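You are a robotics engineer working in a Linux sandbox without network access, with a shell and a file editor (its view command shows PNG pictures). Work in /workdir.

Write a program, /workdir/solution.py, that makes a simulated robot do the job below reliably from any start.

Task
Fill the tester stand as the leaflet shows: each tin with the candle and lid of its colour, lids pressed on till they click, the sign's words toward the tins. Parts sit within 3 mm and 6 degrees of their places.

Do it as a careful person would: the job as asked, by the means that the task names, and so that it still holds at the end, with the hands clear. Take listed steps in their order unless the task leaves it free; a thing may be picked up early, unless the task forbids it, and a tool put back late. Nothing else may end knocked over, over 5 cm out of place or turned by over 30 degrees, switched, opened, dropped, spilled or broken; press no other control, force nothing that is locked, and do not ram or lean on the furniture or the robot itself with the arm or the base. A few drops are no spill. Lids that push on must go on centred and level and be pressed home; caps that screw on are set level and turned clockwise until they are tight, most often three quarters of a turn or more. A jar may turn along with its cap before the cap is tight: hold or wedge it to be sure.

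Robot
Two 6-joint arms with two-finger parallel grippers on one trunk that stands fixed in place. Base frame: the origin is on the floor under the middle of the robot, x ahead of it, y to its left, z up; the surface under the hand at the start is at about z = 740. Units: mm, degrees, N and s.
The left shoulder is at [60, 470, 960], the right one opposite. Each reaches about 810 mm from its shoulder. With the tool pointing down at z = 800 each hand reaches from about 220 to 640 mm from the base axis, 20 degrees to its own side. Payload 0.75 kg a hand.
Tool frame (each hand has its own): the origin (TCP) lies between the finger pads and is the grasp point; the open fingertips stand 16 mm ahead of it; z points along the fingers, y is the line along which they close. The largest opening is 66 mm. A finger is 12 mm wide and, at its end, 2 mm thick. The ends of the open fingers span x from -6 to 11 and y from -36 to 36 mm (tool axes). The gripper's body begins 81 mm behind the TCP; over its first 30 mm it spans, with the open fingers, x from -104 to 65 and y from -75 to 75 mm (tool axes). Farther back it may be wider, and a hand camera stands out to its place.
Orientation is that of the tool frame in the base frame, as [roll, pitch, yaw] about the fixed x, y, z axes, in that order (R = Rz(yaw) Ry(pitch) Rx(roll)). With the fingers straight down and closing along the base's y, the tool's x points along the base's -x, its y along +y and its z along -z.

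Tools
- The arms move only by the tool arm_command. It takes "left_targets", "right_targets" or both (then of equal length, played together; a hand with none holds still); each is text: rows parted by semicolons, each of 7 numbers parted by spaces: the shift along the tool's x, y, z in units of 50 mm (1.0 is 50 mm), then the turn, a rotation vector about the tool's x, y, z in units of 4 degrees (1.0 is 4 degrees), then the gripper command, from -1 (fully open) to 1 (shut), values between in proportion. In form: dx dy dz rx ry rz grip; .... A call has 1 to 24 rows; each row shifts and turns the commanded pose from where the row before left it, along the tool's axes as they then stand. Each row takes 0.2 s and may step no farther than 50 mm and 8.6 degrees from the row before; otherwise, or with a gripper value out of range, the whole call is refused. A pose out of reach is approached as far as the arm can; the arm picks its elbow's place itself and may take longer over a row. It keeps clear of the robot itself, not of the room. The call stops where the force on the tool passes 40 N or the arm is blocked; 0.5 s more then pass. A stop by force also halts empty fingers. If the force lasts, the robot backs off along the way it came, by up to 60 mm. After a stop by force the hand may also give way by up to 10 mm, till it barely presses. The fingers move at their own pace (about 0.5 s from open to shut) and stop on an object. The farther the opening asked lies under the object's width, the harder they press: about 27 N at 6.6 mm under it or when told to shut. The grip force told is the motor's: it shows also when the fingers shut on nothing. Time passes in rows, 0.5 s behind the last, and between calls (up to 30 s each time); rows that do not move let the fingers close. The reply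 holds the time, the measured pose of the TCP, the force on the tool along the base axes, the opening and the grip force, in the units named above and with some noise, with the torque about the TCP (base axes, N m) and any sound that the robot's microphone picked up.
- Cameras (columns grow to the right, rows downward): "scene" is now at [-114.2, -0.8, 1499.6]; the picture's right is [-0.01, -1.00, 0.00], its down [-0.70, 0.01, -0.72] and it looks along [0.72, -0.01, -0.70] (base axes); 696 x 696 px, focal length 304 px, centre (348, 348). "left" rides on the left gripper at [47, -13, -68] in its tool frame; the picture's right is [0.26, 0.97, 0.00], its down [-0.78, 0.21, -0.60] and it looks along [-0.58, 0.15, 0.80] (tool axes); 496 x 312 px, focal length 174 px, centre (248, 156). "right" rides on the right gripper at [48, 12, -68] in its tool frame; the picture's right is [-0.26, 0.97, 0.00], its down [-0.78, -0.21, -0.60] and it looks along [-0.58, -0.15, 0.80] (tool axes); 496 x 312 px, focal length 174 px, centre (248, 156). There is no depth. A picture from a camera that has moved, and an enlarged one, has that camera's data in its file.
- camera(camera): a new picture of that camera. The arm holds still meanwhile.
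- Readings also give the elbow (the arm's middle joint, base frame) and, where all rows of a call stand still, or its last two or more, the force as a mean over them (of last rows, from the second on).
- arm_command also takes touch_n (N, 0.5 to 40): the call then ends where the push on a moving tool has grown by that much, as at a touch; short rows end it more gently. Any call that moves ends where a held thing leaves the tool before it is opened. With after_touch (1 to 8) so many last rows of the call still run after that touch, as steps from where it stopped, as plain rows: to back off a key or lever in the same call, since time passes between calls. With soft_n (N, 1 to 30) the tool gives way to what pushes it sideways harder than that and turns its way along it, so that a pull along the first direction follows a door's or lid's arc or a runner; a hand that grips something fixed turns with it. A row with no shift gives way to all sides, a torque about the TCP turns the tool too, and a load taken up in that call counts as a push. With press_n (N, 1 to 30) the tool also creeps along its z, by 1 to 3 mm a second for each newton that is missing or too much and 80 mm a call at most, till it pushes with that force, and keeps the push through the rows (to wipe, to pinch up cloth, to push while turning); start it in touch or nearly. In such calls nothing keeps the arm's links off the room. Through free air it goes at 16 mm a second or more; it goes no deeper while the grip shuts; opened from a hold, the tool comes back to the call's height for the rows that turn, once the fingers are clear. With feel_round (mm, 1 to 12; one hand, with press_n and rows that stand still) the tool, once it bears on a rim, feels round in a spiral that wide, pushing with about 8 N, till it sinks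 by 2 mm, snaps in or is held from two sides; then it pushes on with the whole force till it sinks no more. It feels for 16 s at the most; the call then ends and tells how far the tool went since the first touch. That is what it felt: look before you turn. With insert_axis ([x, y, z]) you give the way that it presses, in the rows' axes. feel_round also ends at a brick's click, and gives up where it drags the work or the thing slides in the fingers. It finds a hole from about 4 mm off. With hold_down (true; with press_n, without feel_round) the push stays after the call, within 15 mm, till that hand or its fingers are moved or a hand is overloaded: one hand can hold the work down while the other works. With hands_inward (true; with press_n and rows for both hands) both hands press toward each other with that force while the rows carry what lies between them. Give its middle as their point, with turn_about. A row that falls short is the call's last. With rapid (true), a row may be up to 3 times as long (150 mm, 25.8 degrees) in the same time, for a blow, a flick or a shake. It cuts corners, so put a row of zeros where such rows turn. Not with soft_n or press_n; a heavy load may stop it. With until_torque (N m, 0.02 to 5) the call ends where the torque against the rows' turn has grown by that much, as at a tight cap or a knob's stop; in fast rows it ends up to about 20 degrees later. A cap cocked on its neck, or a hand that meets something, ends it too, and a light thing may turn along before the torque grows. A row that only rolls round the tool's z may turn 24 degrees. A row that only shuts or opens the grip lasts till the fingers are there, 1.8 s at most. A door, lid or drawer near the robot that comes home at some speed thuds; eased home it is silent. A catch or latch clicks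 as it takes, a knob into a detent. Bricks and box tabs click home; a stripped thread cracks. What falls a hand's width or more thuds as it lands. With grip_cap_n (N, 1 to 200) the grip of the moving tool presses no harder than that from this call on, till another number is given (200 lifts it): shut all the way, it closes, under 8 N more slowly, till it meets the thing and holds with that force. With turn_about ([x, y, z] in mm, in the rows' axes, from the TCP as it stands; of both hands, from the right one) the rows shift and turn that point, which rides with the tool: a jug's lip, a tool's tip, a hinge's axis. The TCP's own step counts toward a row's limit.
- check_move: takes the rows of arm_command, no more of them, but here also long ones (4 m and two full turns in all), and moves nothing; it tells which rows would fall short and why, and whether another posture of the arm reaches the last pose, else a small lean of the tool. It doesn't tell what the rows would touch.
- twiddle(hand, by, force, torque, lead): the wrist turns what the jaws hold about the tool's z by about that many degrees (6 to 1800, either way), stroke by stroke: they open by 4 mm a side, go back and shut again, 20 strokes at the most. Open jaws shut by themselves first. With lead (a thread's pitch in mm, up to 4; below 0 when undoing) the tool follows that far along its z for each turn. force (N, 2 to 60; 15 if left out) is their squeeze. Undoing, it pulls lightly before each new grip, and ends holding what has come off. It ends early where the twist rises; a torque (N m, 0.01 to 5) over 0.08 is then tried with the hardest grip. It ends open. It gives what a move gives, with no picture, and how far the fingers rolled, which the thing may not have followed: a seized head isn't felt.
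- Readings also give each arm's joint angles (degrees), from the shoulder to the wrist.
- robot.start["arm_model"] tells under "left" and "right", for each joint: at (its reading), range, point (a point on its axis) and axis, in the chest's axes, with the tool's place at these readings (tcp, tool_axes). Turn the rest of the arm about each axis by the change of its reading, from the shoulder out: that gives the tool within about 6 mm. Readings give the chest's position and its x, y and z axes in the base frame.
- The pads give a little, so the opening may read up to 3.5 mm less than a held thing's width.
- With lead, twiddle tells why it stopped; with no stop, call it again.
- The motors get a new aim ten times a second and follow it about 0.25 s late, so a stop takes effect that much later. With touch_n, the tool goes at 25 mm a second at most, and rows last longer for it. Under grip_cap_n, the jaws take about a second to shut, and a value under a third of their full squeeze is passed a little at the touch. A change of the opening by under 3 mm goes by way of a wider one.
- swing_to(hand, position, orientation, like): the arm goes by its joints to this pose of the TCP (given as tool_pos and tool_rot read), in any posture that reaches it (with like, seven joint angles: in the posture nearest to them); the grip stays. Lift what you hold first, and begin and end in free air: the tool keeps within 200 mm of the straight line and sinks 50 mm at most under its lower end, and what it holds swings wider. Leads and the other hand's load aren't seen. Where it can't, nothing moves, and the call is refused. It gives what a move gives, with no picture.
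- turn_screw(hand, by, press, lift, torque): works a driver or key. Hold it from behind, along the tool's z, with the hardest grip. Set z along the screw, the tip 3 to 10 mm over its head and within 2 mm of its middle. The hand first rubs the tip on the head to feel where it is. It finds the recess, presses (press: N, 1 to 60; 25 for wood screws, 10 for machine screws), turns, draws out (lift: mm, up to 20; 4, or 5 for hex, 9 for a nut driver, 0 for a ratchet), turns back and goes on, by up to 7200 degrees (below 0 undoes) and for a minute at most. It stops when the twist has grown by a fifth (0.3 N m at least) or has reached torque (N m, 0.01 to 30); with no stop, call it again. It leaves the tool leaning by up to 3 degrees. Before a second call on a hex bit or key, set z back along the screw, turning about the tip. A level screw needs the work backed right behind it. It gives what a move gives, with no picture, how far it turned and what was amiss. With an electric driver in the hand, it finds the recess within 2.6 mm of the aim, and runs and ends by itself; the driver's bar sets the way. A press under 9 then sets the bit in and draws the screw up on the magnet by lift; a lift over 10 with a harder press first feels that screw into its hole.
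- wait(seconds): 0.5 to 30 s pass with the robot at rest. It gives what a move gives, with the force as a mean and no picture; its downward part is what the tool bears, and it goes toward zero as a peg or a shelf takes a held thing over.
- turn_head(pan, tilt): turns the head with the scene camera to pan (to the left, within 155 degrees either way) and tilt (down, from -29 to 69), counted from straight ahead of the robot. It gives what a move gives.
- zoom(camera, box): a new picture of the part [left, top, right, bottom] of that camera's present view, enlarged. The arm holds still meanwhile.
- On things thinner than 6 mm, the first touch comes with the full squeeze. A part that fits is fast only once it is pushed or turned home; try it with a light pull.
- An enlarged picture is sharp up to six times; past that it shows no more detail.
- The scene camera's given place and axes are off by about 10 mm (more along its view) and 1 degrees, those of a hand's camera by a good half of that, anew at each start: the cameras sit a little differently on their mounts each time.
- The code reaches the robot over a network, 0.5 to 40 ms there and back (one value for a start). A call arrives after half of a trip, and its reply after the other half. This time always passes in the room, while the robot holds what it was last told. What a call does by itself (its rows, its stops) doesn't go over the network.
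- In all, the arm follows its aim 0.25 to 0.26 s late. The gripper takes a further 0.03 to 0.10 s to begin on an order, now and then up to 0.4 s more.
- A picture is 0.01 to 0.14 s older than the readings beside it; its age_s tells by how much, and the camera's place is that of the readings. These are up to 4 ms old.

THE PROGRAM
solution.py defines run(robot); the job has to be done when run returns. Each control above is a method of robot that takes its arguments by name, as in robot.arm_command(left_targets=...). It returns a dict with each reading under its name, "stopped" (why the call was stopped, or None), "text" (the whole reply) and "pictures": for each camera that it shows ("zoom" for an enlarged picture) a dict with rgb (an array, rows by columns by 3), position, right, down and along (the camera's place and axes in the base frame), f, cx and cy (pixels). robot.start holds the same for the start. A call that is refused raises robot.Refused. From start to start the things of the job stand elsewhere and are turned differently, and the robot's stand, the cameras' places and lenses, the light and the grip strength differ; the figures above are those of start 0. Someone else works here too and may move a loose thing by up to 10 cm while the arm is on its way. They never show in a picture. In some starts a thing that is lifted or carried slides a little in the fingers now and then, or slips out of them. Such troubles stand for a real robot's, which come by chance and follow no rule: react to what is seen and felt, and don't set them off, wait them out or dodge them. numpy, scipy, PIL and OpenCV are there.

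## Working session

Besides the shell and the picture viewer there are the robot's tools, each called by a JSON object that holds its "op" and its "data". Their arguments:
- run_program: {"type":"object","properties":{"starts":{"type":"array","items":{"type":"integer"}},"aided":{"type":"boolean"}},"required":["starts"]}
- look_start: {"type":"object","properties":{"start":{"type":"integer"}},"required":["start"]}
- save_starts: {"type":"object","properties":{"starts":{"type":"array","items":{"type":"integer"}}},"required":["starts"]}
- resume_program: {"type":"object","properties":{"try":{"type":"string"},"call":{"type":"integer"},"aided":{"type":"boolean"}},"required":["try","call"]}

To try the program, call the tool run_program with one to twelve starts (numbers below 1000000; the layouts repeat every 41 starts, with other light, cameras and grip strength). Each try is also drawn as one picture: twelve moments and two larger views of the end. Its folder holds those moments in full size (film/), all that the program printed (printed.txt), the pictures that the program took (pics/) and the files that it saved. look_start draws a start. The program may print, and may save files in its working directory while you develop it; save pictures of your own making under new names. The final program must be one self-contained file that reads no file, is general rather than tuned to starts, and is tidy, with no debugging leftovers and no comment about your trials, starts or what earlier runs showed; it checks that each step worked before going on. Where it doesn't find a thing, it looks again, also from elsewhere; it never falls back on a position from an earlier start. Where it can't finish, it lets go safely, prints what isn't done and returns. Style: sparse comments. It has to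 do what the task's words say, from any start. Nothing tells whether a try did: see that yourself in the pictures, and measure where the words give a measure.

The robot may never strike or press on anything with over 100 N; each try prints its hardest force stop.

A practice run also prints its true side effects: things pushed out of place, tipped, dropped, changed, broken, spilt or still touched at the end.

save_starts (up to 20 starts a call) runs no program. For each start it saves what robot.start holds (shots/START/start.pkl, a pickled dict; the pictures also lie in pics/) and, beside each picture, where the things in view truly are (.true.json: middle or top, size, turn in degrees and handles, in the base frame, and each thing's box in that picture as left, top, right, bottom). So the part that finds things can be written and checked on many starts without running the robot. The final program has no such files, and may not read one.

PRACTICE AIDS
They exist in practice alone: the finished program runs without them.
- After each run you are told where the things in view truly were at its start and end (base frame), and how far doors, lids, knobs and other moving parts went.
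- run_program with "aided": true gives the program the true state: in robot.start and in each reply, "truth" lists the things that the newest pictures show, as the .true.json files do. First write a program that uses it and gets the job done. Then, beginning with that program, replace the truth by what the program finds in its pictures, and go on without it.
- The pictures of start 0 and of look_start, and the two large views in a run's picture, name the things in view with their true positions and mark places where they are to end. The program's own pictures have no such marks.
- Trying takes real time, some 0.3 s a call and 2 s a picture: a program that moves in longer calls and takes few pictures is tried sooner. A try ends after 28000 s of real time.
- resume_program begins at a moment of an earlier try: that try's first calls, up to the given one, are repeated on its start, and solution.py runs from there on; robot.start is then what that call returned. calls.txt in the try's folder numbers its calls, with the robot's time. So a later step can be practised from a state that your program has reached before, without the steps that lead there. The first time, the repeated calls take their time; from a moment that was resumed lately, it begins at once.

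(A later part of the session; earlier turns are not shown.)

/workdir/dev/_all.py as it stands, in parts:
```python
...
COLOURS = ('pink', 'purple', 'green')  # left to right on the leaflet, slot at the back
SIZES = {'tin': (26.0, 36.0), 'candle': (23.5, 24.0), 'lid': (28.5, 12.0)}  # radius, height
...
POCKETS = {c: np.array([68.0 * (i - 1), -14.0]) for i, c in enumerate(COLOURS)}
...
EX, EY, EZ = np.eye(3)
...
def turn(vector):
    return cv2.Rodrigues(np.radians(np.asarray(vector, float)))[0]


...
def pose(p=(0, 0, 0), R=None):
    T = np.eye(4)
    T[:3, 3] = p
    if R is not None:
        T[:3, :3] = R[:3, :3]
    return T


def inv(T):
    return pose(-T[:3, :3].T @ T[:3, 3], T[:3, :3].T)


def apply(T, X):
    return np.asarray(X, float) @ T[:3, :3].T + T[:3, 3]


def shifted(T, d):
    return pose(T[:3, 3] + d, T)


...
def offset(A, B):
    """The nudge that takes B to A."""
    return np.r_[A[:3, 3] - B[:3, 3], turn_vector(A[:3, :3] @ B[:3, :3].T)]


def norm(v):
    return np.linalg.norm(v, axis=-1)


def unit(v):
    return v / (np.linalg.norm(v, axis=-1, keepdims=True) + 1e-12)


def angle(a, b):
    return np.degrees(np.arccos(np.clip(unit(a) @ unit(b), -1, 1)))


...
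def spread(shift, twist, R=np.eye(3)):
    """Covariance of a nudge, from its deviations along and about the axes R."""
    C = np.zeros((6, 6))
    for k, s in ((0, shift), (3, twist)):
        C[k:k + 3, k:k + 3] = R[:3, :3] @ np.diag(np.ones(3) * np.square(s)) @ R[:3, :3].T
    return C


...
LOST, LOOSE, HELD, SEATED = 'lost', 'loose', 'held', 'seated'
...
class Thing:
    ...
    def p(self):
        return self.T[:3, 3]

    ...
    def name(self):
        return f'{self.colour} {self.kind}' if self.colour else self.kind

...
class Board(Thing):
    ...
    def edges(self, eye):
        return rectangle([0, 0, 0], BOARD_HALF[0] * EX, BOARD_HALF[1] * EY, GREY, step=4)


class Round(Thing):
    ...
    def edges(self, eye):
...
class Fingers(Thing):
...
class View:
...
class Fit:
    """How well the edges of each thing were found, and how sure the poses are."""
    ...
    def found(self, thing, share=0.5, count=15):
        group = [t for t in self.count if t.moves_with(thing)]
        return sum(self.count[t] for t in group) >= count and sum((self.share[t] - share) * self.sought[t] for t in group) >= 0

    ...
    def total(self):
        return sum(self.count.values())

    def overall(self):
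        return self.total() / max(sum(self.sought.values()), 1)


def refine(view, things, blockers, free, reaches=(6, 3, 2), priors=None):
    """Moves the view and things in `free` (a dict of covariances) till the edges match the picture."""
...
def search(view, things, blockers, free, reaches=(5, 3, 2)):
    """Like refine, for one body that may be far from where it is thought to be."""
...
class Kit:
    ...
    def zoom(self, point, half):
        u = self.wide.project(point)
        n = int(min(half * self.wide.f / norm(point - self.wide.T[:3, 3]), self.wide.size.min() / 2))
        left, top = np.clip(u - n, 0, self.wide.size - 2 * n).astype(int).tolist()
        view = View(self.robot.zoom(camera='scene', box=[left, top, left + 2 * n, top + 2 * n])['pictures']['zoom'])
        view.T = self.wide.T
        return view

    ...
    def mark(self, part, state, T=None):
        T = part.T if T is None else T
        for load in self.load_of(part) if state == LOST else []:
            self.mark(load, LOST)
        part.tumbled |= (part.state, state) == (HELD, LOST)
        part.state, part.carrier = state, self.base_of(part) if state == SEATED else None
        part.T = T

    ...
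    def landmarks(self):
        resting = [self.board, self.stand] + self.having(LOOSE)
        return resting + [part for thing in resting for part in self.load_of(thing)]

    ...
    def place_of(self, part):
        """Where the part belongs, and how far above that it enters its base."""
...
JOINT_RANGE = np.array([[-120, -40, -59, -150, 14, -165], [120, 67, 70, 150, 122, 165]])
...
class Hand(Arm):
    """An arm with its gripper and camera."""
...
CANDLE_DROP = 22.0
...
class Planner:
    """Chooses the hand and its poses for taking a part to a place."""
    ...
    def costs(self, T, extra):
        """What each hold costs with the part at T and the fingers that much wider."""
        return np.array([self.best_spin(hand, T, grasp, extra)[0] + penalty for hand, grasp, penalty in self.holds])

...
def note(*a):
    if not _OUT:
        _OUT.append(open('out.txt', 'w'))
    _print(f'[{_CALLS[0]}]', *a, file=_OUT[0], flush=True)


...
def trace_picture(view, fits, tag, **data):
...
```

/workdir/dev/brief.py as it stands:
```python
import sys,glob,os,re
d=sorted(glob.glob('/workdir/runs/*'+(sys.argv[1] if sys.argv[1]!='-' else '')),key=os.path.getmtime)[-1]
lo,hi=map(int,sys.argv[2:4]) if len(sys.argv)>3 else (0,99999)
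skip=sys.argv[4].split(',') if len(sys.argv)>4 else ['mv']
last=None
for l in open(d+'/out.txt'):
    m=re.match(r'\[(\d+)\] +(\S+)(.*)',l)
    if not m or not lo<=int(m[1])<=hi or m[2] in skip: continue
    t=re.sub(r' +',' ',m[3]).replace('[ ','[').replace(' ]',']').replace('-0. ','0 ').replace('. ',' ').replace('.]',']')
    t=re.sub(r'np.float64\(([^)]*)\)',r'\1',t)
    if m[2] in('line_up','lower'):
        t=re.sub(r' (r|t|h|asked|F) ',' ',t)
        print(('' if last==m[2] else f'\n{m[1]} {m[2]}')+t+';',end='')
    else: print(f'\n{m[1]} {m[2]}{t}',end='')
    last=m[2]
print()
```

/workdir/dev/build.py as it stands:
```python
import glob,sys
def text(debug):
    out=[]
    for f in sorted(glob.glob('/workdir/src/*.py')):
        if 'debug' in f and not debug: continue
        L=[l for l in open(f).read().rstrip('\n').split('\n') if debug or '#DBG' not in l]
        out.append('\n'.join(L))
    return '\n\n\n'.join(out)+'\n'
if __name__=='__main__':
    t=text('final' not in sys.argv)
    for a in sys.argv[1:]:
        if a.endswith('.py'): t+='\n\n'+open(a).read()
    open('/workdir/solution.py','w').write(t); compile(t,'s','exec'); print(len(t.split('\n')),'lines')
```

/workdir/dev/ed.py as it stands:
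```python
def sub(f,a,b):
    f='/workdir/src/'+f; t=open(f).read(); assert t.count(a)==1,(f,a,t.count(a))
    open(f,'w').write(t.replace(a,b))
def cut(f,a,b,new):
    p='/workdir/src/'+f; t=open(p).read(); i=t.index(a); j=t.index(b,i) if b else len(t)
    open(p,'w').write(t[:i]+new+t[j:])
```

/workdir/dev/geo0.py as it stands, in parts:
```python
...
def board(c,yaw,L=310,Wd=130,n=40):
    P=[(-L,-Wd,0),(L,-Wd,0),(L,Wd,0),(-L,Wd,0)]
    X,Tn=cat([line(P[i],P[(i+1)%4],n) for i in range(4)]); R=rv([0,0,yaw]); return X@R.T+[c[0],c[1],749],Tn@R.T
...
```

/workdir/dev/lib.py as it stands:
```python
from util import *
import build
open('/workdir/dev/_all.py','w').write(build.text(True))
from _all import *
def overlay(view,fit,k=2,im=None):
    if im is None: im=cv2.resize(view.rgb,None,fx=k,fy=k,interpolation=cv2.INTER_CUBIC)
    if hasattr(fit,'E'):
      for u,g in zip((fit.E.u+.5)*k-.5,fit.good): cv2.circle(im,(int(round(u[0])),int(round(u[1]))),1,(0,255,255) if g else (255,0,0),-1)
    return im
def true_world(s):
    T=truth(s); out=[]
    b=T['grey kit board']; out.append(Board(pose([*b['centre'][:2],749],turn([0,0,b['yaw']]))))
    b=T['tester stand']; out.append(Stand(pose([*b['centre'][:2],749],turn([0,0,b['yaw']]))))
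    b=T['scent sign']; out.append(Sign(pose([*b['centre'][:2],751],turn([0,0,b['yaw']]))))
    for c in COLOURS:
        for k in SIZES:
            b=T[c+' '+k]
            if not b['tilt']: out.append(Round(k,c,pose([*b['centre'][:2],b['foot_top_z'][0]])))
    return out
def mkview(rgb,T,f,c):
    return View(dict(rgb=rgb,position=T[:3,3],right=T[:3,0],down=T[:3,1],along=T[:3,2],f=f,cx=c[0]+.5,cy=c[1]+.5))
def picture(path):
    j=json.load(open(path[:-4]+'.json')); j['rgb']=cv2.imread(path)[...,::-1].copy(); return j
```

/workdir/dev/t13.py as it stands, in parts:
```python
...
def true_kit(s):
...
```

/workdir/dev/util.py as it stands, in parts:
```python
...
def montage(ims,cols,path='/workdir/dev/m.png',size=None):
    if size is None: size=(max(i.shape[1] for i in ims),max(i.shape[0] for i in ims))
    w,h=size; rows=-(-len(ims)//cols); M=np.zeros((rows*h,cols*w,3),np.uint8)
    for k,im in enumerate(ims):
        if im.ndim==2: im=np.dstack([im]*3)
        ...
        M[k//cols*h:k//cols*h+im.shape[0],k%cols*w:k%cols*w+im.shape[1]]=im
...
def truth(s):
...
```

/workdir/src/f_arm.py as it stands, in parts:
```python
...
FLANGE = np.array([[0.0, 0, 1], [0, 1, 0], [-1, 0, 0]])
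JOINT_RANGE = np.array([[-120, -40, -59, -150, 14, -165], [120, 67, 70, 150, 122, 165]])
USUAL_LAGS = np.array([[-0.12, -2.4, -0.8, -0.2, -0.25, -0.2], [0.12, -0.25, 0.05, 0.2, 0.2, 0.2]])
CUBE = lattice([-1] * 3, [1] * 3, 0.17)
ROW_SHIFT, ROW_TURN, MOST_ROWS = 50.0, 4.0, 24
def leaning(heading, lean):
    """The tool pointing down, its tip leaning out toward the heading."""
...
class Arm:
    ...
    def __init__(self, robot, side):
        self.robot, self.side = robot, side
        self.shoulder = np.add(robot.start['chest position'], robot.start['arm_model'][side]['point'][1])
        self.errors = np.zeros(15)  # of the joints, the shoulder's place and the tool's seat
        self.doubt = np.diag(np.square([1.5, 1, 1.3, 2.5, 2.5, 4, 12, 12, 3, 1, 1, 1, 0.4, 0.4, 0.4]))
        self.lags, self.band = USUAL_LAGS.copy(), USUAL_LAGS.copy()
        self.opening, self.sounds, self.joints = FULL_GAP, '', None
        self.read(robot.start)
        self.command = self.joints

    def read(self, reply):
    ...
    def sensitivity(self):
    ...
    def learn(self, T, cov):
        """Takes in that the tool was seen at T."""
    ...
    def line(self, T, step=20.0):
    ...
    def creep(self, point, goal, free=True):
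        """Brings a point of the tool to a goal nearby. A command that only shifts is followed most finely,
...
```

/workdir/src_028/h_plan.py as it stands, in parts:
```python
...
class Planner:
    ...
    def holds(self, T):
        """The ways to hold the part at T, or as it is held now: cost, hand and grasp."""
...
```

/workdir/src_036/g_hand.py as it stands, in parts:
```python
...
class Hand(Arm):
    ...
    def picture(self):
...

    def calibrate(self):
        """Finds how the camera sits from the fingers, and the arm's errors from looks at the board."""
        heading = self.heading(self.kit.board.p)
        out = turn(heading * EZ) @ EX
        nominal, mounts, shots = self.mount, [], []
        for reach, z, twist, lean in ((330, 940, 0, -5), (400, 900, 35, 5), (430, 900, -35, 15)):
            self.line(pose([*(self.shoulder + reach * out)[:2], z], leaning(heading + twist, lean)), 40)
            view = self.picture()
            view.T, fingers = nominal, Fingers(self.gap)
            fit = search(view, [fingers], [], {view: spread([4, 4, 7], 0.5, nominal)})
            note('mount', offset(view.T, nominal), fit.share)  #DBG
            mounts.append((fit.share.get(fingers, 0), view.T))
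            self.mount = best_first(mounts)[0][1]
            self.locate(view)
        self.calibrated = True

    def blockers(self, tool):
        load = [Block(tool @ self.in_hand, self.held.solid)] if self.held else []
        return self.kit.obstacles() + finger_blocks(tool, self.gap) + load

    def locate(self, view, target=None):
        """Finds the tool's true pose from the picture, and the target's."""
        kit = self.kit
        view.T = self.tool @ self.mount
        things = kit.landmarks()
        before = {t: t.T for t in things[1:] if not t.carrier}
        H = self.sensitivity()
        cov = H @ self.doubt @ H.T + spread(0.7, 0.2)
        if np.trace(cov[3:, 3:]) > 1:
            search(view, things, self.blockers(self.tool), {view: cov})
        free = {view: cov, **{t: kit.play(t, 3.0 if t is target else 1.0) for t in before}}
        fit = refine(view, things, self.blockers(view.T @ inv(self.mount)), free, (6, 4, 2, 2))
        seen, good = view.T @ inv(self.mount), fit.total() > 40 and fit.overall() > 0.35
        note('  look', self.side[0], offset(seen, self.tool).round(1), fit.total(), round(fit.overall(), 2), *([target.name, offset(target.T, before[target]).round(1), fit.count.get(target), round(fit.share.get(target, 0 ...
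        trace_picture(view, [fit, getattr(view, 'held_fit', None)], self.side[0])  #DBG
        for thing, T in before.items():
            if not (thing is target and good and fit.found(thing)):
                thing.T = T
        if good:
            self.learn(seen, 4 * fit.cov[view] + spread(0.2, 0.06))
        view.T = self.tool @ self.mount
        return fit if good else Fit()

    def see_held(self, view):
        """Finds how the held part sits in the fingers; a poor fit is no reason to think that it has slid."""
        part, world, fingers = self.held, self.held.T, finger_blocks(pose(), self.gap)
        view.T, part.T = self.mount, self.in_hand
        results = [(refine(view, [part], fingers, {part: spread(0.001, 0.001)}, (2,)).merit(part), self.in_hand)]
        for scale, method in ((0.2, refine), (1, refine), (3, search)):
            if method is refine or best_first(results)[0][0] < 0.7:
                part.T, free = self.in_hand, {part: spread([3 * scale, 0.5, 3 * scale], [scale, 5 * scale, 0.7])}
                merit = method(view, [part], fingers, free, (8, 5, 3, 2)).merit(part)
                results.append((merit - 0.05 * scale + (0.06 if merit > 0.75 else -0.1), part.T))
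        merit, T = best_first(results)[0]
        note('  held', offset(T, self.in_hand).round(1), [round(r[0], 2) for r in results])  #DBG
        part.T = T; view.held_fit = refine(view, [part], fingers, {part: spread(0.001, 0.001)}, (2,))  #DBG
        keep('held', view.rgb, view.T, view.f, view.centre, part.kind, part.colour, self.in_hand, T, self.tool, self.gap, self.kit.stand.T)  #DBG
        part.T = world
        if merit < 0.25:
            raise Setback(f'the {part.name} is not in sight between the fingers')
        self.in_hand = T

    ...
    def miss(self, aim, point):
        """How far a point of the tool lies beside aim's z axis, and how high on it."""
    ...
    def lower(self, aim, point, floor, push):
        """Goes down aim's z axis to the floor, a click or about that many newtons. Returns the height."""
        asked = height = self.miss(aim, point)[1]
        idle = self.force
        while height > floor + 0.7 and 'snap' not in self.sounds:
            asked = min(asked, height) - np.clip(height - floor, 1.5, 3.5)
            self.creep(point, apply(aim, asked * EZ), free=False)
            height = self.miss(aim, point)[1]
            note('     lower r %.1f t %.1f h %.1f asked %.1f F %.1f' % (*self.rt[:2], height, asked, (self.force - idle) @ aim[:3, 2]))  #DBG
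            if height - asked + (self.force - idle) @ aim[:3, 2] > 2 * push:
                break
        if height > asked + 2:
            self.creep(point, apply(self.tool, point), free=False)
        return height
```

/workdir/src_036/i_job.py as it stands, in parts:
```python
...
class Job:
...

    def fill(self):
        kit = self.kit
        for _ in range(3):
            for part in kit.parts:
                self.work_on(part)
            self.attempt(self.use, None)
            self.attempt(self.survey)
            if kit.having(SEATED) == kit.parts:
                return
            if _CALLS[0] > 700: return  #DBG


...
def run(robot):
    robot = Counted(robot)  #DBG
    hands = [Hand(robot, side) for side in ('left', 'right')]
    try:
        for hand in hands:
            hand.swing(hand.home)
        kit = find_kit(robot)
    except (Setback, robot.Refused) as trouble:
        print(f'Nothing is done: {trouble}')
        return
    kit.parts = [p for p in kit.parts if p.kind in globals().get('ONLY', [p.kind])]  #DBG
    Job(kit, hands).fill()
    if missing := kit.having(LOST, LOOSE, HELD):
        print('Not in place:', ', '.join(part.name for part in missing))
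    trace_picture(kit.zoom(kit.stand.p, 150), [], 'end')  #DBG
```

```bash
cd /workdir/dev; cat > e.py <<'E'
from ed import *
cut('g_hand.py','    def calibrate(self):','    def blockers(self, tool):','''    def calibrate(self):
        """Finds how the camera sits, and the arm's errors from looks at the board."""
        heading = self.heading(self.kit.board.p)
        out, looks = turn(heading * EZ) @ EX, {}
        for reach, z, twist, lean in ((330, 940, 0, -5), (400, 900, 35, 5), (430, 900, -35, 15)):
            self.line(pose([*(self.shoulder + reach * out)[:2], z], leaning(heading + twist, lean)), 40)
            looks[self.picture()] = self.reply
        self.find_mount(np.max([view.rgb for view in looks], 0))
        for view, reply in looks.items():
            self.read(reply)
            self.locate(view)
        self.calibrated = True

    def find_mount(self, rgb):
        """Fits the fingers' outline; blacking them out first hides their inner edges."""
        level, _ = cv2.threshold(rgb.max(2), 0, 1, cv2.THRESH_OTSU)
        nominal = self.mount  #DBG
        for black, method, reaches in ((0.8, search, (5, 3, 2)), (0.35, refine, (2, 2))):
            view = View({**self.robot.start['pictures'][self.side], 'rgb': np.maximum(rgb - black * level, 0)})
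            view.T = self.mount
            method(view, [Fingers(self.gap)], [], {view: spread([4, 4, 7], 0.5, view.T)}, reaches)
            self.mount = view.T
            note('mount', offset(view.T, nominal), round(refine(view, [Fingers(self.gap)], [], {view: spread(0.001, 0.001)}, (2,)).overall(), 2))  #DBG

''')
cut('g_hand.py','    def locate(self, view, target=None):','    def see_held(self, view):','''    def locate(self, view, target=None):
        """Finds the tool's true pose from the picture, and the target's.
        If nothing fits, it tries again with less trust in what it has learnt about the arm."""
        things, H = self.kit.landmarks(), self.sensitivity()
        before = {t: t.T for t in things[1:] if not t.carrier}
        play = {t: self.kit.play(t, 3.0 if t is target else 1.0) for t in before}
        for doubt, count, share in ((self.doubt, 40, 0.35), (self.doubt + 0.3 * FIRST_DOUBT, 100, 0.75)):
            view.T = self.tool @ self.mount
            cov = H @ doubt @ H.T + spread(0.7, 0.2)
            if np.trace(cov[3:, 3:]) > 1:
                search(view, things, self.blockers(self.tool), {view: cov})
            fit = refine(view, things, self.blockers(view.T @ inv(self.mount)), {view: cov, **play}, (6, 4, 2, 2))
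            seen, good = view.T @ inv(self.mount), fit.total() > count and fit.overall() > share
            note('  look' if count == 40 else 'RELOOK' if good else '  relook', self.side[0], offset(seen, self.tool).round(1), fit.total(), round(fit.overall(), 2), *([target.name, offset(target.T, before[target]).round(1), fit.count.get(target), round(fit.share.get(target, 0), 2)] if target else []))  #DBG
            trace_picture(view, [fit, getattr(view, 'held_fit', None)], self.side[0] + 'x' * (count > 40))  #DBG
            for thing, T in before.items():
                if not (thing is target and good and fit.found(thing)):
                    thing.T = T
            if good:
                self.doubt = doubt
                self.learn(seen, 4 * fit.cov[view] + spread(0.2, 0.06))
                break
        view.T = self.tool @ self.mount
        return fit if good else Fit()

''')
sub('f_arm.py','''        self.errors = np.zeros(15)  # of the joints, the shoulder's place and the tool's seat
        self.doubt = np.diag(np.square([1.5, 1, 1.3, 2.5, 2.5, 4, 12, 12, 3, 1, 1, 1, 0.4, 0.4, 0.4]))
''','''        self.errors = np.zeros(15)  # of the joints, the shoulder's place and the tool's seat
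        self.doubt = FIRST_DOUBT.copy()
''')
sub('f_arm.py','CUBE = lattice','FIRST_DOUBT = np.diag(np.square([1.5, 1, 1.3, 2.5, 2.5, 4, 12, 12, 3, 1, 1, 1, 0.4, 0.4, 0.4]))\nCUBE = lattice')
E
python3 e.py; cat t13.py; python3 st.py 036 | grep -A14 "start61" | cut -c1-220 | head -40
```

```text
from lib import *
import time,sys
class R: start=pickle.load(open('/workdir/shots/3/start.pkl','rb'))
def true_kit(s):
    K=Kit.__new__(Kit); W=true_world(s); TR=truth(s); K.board,K.stand,K.sign=W[:3]
    K.rounds={}
    for k in SIZES:
        for c in COLOURS:
            b=TR[c+' '+k]; p=Round(k,c,pose(b['centre'])); H=list(resting_poses(p,K.board)); p.T=H[-1 if b['tilt']>3 else 0][0]; K.rounds[k,c]=p
    K.parts=[*K.rounds.values(),K.sign]
    for p in K.parts: p.state=LOOSE
    K.holder=Block(K.sign.T, box_solid([-36, -12, -2], [36, 12, 14])); K.leaflet=None
    return K
if __name__=='__main__':
  H=[Hand(R,'left'),Hand(R,'right')]
  for s in map(int,sys.argv[1:]) if sys.argv[1:] else range(31):
    K=true_kit(s); out=[]; t0=time.time()
    for p in K.parts:
        goal,entry=K.place_of(p); o=''
        try:
            for i in range(3):
                P=Planner(K,H,p); h,a,b,place=P.first_leg(); place=goal if place is None else place; p.T=place
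                o+=h.side[0].upper()+'%d'%round(angle(a[:3,2],-EZ))+('w' if p.kind=='sign' and width_across(p,a)>20 else '')+('(%.0f)'%P.total if i==0 else '')
                if place is goal: break
        except TypeError: o='FAIL'; p.T=goal
        K.mark(p,SEATED,goal); out.append(o)
    print(s,' '.join(out),'%.0fs'%(time.time()-t0))
036_start61 516 calls; like [0.0, 0.0, 0.0] | 54 relay purple tin; 98 SETBACK no hand can take the green tin to its place; 102 SCOUT green tin; 105 inspect green tin 0.05; 105 CHECK green tin False [ 0. -0. 0.]; 107 TUMB
036_start64 369 calls; like [0.55, 0.55, 0.55] | 93 relay green tin; 209 look ['0', '0.0']; 209 relay green candle; 288 look ['71', '0.46']; 367 inspect sign 0.48
036_start70 312 calls; like [0.5, 0.62, 0.62] | 72 felt -0.9 -4.3 h-0.4; 276 felt 2.8 -0.2 h-0.4
```

```bash
cd /workdir/dev; python3 t13.py 20 | cut -c1-250
```

```text
20 L45(4) L45(4) L55(7) L30(2) L40(4) L45(6) R17(0) L40(4) R45(7) R10(9)R40 16s
```

```bash
cd /workdir/dev; python3 brief.py 036_start61 95 200 mv,line_up,like,survey | cut -c1-170 | head -90; python3 - <<'E'
from lib import *
for s in range(31):
    W=true_world(s); st=W[1]
    P=[apply(st.T,[*p,0])[:2] for p in POCKETS.values()]
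    d=[min(norm(p-[60,470]),norm(p-[60,-470])) for p in P]
    T=truth(s); e=max(min(norm(np.array(T[c+' '+k]['centre'][:2])-[60,y]) for y in (470,-470)) for c in COLOURS for k in SIZES)
    print(s,int(max(d)),int(e),st.p[:2].round(),end=' | ')
E
```

```text
97 look r [-0.4 -0.3 0.4 0.2 0 0.1] 395 0.89 stand [1.3 0.7 0 0 0 0.1] 213 0.99
97 inspect purple tin [0 0.1 -0.1 0 0 -0] [0.85, 0.77] z 760.9 tilt 0.0
97 CHECK purple tin True [0.1 -0.1 0]
98 SETBACK no hand can take the green tin to its place
102 SCOUT green tin
105 look l [0.1 0 0.5 0 0 -0.1] 170 0.69 stand [-0.3 0 0 0 0 0.3] 66 0.99
105 inspect green tin [-0.1 0.2 0 0 0 0] [0.05, -0.04, -0.08] z 761.0 tilt 0.0
105 CHECK green tin False [0 0 0]
107 look l [0.6 0.2 -0.3 0 0 0] 144 0.96
107 TUMBLED green tin 0.85 [529 263 767] 0
107 PICK green tin left 10
109 look l [-0.1 -0.2 0.2 0 -0.1 -0] 234 0.9 green tin [-0.2 -0.2 0 0 0 0] 102 0.79
109 inspect green tin [0 0 0 0 0 0] [0.8, 0.72] z 749.0 tilt 0.0
111 look l [-0.5 0.1 0.5 0.1 0 0.1] 244 0.92 green tin [-0.4 -0.4 0 0 0 0] 123 0.85
111 inspect green tin [0 0 0 0 0 0] [0.85, 0.77] z 749.0 tilt 0.0
117 look l [-0.4 -0.3 0.1 0.1 -0.1 0.1] 260 0.91 green tin [-0.3 -0.1 0 0 0 0] 150 0.92
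117 inspect green tin [0 0 0 0 0 0] [0.85, 0.77] z 749.0 tilt 0.0
118 gripped 50.2 [-0.06 0 -0.03]
120 held [-0.4 -0.1 -0.4 0.2 0.2 -0.3] [0.65, 0.96, 0.93]
120 look l [0.1 0.5 -0.3 0 0.1 0.1] 83 1.0
120 PUT green tin False
122 held [0.4 0.2 -0.3 -0.1 0.4 0.3] [0.81, 0.92, 0.88]
122 look l [-0.3 -0.2 0 0 0.1 -0.1] 257 0.92
124 held [0 0 -0.1 -0.1 0.1 0.2] [0.84, 0.9, 0.85]
124 look l [0.1 0 0 0 0.1 -0] 275 0.9
124 askew [0.34 0.07 -0.23]
125 lower -0.1 -0.2 7.2 7.4 1.9; -0.4 0.2 3.5 3.7 -0.1; -0.3 0.1 0.3 -0.0 3.1; 0.5 -0.0 0.3 -3.5 5.4;
133 PICK green tin right 50
136 look r [-0.6 -0.6 -2.8 0.1 -0.2 0.2] 566 0.91 green tin [0.5 -0.5 0 0 0 0] 82 0.74
136 inspect green tin [0 0 0 0 0 0] [0.73, 0.65] z 749.0 tilt 0.0
138 look r [0.1 -0.5 -0.5 0 0.1 -0] 497 0.94 green tin [0 -0.1 0 0 0 0] 94 0.77
138 inspect green tin [0 0 0 0 0 0] [0.76, 0.68] z 749.0 tilt 0.0
143 look r [0 0 0.8 -0.2 0 0] 389 0.93 green tin [0.2 -0.1 0 0 0 -0] 125 0.85
143 inspect green tin [0 0 0 0 0 -0] [0.82, 0.74] z 749.0 tilt 0.0
144 gripped 50.4 [-1.4 0 -0.02]
146 held [-0.1 0 -0.2 0 -0.4 -0.2] [0.85, 0.86, 0.82]
146 look r [-0.1 0.4 -0.6 0.2 -0.1 -0] 422 0.97
146 PUT green tin True
151 held [-0.1 0 -0.1 0 -0.1 -0] [0.8, 0.86, 0.81]
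151 look r [0.1 0.3 1.3 -0.1 0.1 -0.3] 311 0.95 stand [-0.6 0.1 0 0 0 -0.5] 48 1.0
153 held [0 0 0.1 0 0.2 -0.1] [0.78, 0.85, 0.81]
153 look r [-0.2 0 0.5 0 -0.1 -0.1] 302 0.94 stand [-0.5 -0.1 0 0 0 -0.1] 82 0.99
153 askew [-0.17 -0.09 -0.13]
156 lower -0.4 -0.3 9.6 9.5 1.1; -0.1 -0.1 6.7 6.0 3.0; 0.5 0.1 6.6 2.5 2.5; 1.1 0.4 6.3 -1.0 6.9; 2.1 0.4 6.4 2.9 -0.6; 2.5 0.6 6.3 -0.6 2.5; 3.1 0.7 6.4 -4.1 4.1;
165 !! {'the right tool went since the first touch': [1.0, 1.1, -1.5]}
166 felt [4 1.87 -0] 4.900608256050788
166 lowered 4.9 
169 held [-0.2 0.1 -0.3 0 -0.5 -0.2] [0.83, 0.88, 0.84]
169 look r [0.9 1.1 0.2 0 -0.1 -0] 309 0.93 stand [2 2.4 0 0 0 0.8] 83 0.97
169 askew [-0.41 0.08 -0.97]
174 lower 0.2 0.4 8.9 7.0 0.9; 0.2 0.4 8.7 3.5 3.3; 0.5 0.6 8.6 4.8 2.5; 0.9 0.8 9.0 1.3 1.1; 2.7 0.2 9.0 -2.2 4.8;
181 !! {'the right tool went since the first touch': [1.3, 2.7, -1.3]}
182 felt [6.24 1.55 0] 7.481602993229185
182 lowered 7.5 
185 held [-1 0.2 -1 0 -2.8 -0.5] [0.41, 0.88, 0.84]
185 look r [0 0.1 -0.4 0 0.1 0] 309 0.9 stand [2.5 1.3 0 0 0 1] 84 0.9
185 askew [-2.68 1.49 -1.26]
188 lower 0.8 0.2 11.0 11.7 1.3; 1.5 1.0 11.8 7.5 0.1; 2.2 -0.3 9.8 4.0 1.8;
192 !! {'stopped': 'stopped in row 2 (right hand): it sank and bears again, or is held from two sides; the commanded pose is now the measured one', 'the right tool went s
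193 felt [-0.07 -1.16 0] 3.494144727374735
193 lowered 3.5 
196 look r [0.7 0.4 0.8 -0.1 0 0.2] 474 0.92 stand [2 -1.5 0 0 0 1.1] 92 0.97
196 inspect green tin [0.3 0.2 -0.1 0 0 0] [0.72, 0.61] z 760.9 tilt 0.0
196 CHECK green tin True [0.3 -0.1 0]
199 PICK pink candle left 35
0 660 627 [540. -70.] | 1 657 632 [507. -61.] | 2 605 659 [490.  30.] | 3 647 684 [540. -20.] | 4 618 672 [490.  80.] | 5 612 619 [490. -20.] | 6 682 612 [560.   1.] | 7 600 606 [415.   4.] | 8 622 605 [ 551. -128.] | 9 585 714 [418.  84.] | 10 658 695 [537.   2.] | 11 581 716 [417. -55.] | 12 634 626 [ 556. -174.] | 13 680 606 [525. -30.] | 14 678 615 [501. -42.] | 15 587 608 [468.  34.] | 16 667 559 [546.  60.] | 17 620 693 [463.  30.] | 18 658 558 [535. -76.] | 19 612 628 [490. -20.] | 20 727 673 [550.  -8.] | 21 617 559 [475.  22.] | 22 577 642 [446. 122.] | 23 500 701 [ 371. -150.] | 24 640 624 [540.  30.] | 25 549 583 [ 427. -117.] | 26 655 573 [526.  24.] | 27 609 623 [ 534. -117.] | 28 609 696 [ 523. -127.] | 29 648 523 [481.  60.] | 30 610 703 [442.   7.] | 
```

```bash
cd /workdir/dev; python3 - <<'E'
from util import *
import glob
a=cv2.imread('/workdir/runs/036_start52/pics/005_zoom.png')[...,::-1]; print(a.shape)
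b=cv2.imread('/workdir/runs/036_start52/pics/013_left.png')[...,::-1]
fs=sorted(glob.glob('/workdir/runs/00[0-3]*/pics/*zoom.png')); print(fs[:12])
montage([a[:a.shape[0]//2,a.shape[1]//5:4*a.shape[1]//5]]+[cv2.imread(f)[...,::-1] for f in fs[:1]],2,size=(800,640))
E
```

```text
(696, 696, 3)
['/workdir/runs/003_start0/pics/006_zoom.png', '/workdir/runs/003_start0/pics/007_zoom.png', '/workdir/runs/003_start0/pics/008_zoom.png', '/workdir/runs/003_start0/pics/009_zoom.png', '/workdir/runs/003_start0/pics/010_zoom.png', '/workdir/runs/003_start0/pics/011_zoom.png', '/workdir/runs/003_start0/pics/012_zoom.png', '/workdir/runs/003_start0/pics/013_zoom.png']
```

View /workdir/dev/m.png

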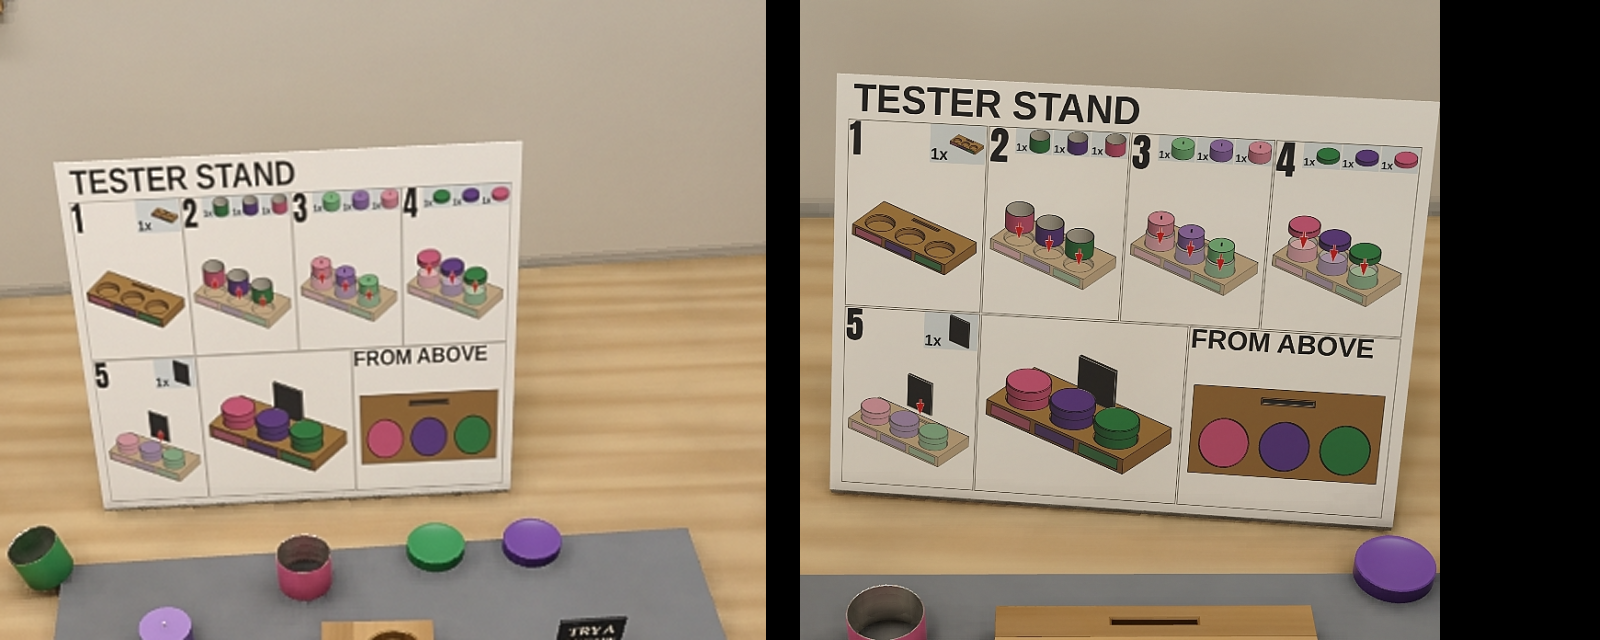

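```bash
cd /workdir/dev; cat > t33.py <<'E'
from t13 import *
import _all
H=[Hand(R,'left'),Hand(R,'right')]
for lim in (67,69):
  _all.JOINT_RANGE[1,1]=lim
  for far_first in (0,1):
    for dx in (0,15,30,45,60):
        K=true_kit(20); K.stand.T=shifted(K.stand.T,dx*EX); out=[]
        for p in K.parts: p.state=LOST
        for kind in SIZES:
            for c in (COLOURS[::-1] if far_first else COLOURS):
                p=K.rounds[kind,c]; goal=K.place_of(p)[0]
                if c=='green':
                    P=Planner(K,H,p); cs=P.costs(goal@pose((kind=='candle')*CANDLE_DROP*EZ),6); b=cs.argmin()
                    out.append('%s %.1f lean %.0f'%(kind,cs[b],angle(P.holds[b][1][:3,2],-EZ)))
                K.mark(p,SEATED,goal)
        print(lim,far_first,dx,int(norm(K.rounds['tin','green'].p[:2]-[60,470])),out)
E
python3 t33.py
```

```text
67 0 0 727 ['tin 4.2 lean 55', 'candle 4.2 lean 45', 'lid 3.8 lean 45']
67 0 15 739 ['tin inf lean 0', 'candle 5.3 lean 50', 'lid 6.9 lean 50']
67 0 30 751 ['tin inf lean 0', 'candle 7.3 lean 55', 'lid inf lean 0']
67 0 45 762 ['tin inf lean 0', 'candle inf lean 0', 'lid inf lean 0']
67 0 60 774 ['tin inf lean 0', 'candle inf lean 0', 'lid inf lean 0']
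67 1 0 727 ['tin 3.0 lean 50', 'candle 4.2 lean 45', 'lid 3.6 lean 45']
67 1 15 739 ['tin 4.3 lean 50', 'candle 5.3 lean 50', 'lid 5.0 lean 50']
67 1 30 751 ['tin inf lean 0', 'candle 7.3 lean 55', 'lid inf lean 0']
67 1 45 762 ['tin inf lean 0', 'candle inf lean 0', 'lid inf lean 0']
67 1 60 774 ['tin inf lean 0', 'candle inf lean 0', 'lid inf lean 0']
69 0 0 727 ['tin 3.7 lean 55', 'candle 4.1 lean 45', 'lid 3.5 lean 45']
69 0 15 739 ['tin 5.9 lean 60', 'candle 5.2 lean 50', 'lid 6.4 lean 50']
69 0 30 751 ['tin inf lean 0', 'candle 6.9 lean 55', 'lid inf lean 0']
69 0 45 762 ['tin inf lean 0', 'candle 10.2 lean 65', 'lid inf lean 0']
69 0 60 774 ['tin inf lean 0', 'candle inf lean 0', 'lid inf lean 0']
69 1 0 727 ['tin 2.8 lean 45', 'candle 4.1 lean 45', 'lid 3.5 lean 45']
69 1 15 739 ['tin 3.9 lean 50', 'candle 5.2 lean 50', 'lid 4.7 lean 50']
69 1 30 751 ['tin 6.4 lean 60', 'candle 6.9 lean 55', 'lid 8.1 lean 55']
69 1 45 762 ['tin inf lean 0', 'candle 10.2 lean 65', 'lid inf lean 0']
69 1 60 774 ['tin inf lean 0', 'candle inf lean 0', 'lid inf lean 0']
```

```bash
cd /workdir/dev; cat > t34.py <<'E'
import glob,re,sys,numpy as np
np.set_printoptions(suppress=True,precision=2,linewidth=200)
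rows=[]
for f in sorted(sum([glob.glob(f'/workdir/runs/{r}_start*/out.txt') for r in sys.argv[1:]],[])):
    seq=[];name=None
    for l in open(f):
        if m:=re.search(r'PICK (.*) (left|right) (\d+)',l): lean=int(m[3])
        if m:=re.search(r'PUT (.*) (True|False)',l): name,final=m[1],m[2]; seq=[]
        if 'askew' in l: seq=[]
        if m:=re.search(r'lower r (\S+) t (\S+) h (\S+) asked (\S+) F (\S+)',l): seq.append([float(x) for x in m.groups()])
        if '  felt' in l: print(f.split('/')[-2],l.split()[0],name,lean,'; '.join(' '.join('%.1f'%x for x in s) for s in seq[-7:]),'->',l.split('felt')[1].strip()[:26])
        if 'lowered' in l and final=='True' and seq:
            s=np.array(seq); k=(s[:,2]-s[:,3]).argmax(); rows.append((name.split()[-1],lean,*s[k]))
for kind in ('tin','lid','sign'):
    a=np.array([r[1:] for r in rows if r[0]==kind]); print(kind,len(a),'lean r t h asked F',a.mean(0),a.std(0))
E
python3 t34.py 034 036
```

```text
034_start19 [302] sign 35 0.8 0.3 14.2 11.2 2.5; 2.8 0.5 14.0 7.7 3.5 -> [3.52 2.45 0.  ] 1.0002605
034_start26 [39] pink tin 40 0.5 -0.7 9.8 7.5 0.1; 1.1 -0.6 9.7 4.0 3.7 -> [ 3.06 -0.32  0.  ] -0.097
036_start44 [370] sign 50 -0.3 0.1 13.1 14.6 -0.5; 0.9 0.6 12.7 9.6 2.4; 2.0 2.4 11.7 6.1 3.1 -> [ 1.98  3.2  -0.  ] -1.195
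036_start57 [347] sign 40 0.4 0.8 13.1 12.0 2.2; 2.1 0.5 13.1 8.5 2.4; 3.2 -0.3 12.6 5.0 1.8 -> [ 3.79 -3.39  0.  ] -0.973
036_start61 [166] green tin 50 -0.4 -0.3 9.6 9.5 1.1; -0.1 -0.1 6.7 6.0 3.0; 0.5 0.1 6.6 2.5 2.5; 1.1 0.4 6.3 -1.0 6.9; 2.1 0.4 6.4 2.9 -0.6; 2.5 0.6 6.3 -0.6 2.5; 3.1 0.7 6.4 -4.1 4.1 -> [ 4.    1.87 -0.  ] 4.9006
036_start61 [182] green tin 50 0.2 0.4 8.9 7.0 0.9; 0.2 0.4 8.7 3.5 3.3; 0.5 0.6 8.6 4.8 2.5; 0.9 0.8 9.0 1.3 1.1; 2.7 0.2 9.0 -2.2 4.8 -> [6.24 1.55 0.  ] 7.4816029
036_start61 [193] green tin 50 0.8 0.2 11.0 11.7 1.3; 1.5 1.0 11.8 7.5 0.1; 2.2 -0.3 9.8 4.0 1.8 -> [-0.07 -1.16  0.  ] 3.4941
036_start61 [468] sign 10 -0.4 -0.4 14.5 13.0 3.5; 0.0 -0.8 14.4 9.5 6.3 -> [ 0.14 -1.04  0.  ] 0.6075
036_start70 [72] purple tin 17 -0.3 0.4 11.1 11.1 0.5; 1.2 0.4 9.2 7.6 2.9; 1.4 0.4 9.1 4.1 6.0; 1.6 0.4 9.1 5.6 -0.2; 3.0 0.3 9.4 2.1 3.4; 3.5 0.2 8.4 -1.4 9.6 -> [-0.94 -4.29 -0.  ] -0.370
036_start70 [276] green lid 40 1.1 -0.1 10.1 7.1 3.5; 1.9 -0.5 9.6 3.6 5.7 -> [ 2.75 -0.25  0.  ] -0.384
tin 56 lean r t h asked F [25.09  1.49  0.1   0.67 -4.36  5.58] [13.61  0.9   0.42  3.22  3.15  2.39]
lid 54 lean r t h asked F [20.54  1.36 -0.06  1.08 -2.49  4.43] [10.79  0.74  0.39  3.3   3.76  2.71]
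sign 18 lean r t h asked F [30.33  1.97  0.23  1.43 -3.88  4.95] [14.22  1.37  1.07  5.22  4.96  2.54]
```

```bash
cd /workdir/dev; cat > e.py <<'E'
from ed import *
sub('g_hand.py','''about that many newtons. Returns the height."""
        asked = height = self.miss(aim, point)[1]
        idle = self.force
''','''about that many newtons. Returns the height.
        The soft arm spreads outward when it bears on something, so it is then drawn in as well."""
        asked = height = self.miss(aim, point)[1]
        idle, load, inward = self.force, 0, unit((self.shoulder - aim[:3, 3]) * [1, 1, 0])
''')
sub('g_hand.py','''            asked = min(asked, height) - np.clip(height - floor, 1.5, 3.5)
            self.creep(point, apply(aim, asked * EZ), free=False)
            height = self.miss(aim, point)[1]
''','''            bears = height > asked + 1.5 and load > 2
            asked = min(asked, height) - np.clip(height - floor, 1.5, 3.5)
            self.creep(point, apply(aim, asked * EZ) + 0.35 * bears * (height - asked) * inward, free=False)
            height, load = self.miss(aim, point)[1], (self.force - idle) @ aim[:3, 2]
''')
sub('g_hand.py','if height - asked + (self.force - idle) @ aim[:3, 2] > 2 * push:','if height - asked + load > 2 * push:')
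sub('f_arm.py','[120, 67, 70,','[120, 68.5, 70,')
sub('i_job.py','''    def fill(self):
        kit = self.kit
        for _ in range(3):
            for part in kit.parts:
''','''    def fill(self):
        """Takes the leaflet's steps in order, each from the farthest pocket to the nearest."""
        kit = self.kit
        reach = {colour: min(norm(apply(kit.stand.T, [*p, 0]) - hand.shoulder) for hand in self.hands)
                 for colour, p in POCKETS.items()}
        rounds = [kit.rounds[kind, colour] for kind in SIZES for colour in sorted(reach, key=reach.get, reverse=True)]
        for _ in range(3):
            for part in rounds + [kit.sign]:
''')
sub('i_job.py','''    kit.parts = [p for p in kit.parts if p.kind in globals().get('ONLY', [p.kind])]  #DBG
''','')
E
python3 e.py; python3 build.py
```

```text
1945 lines
```

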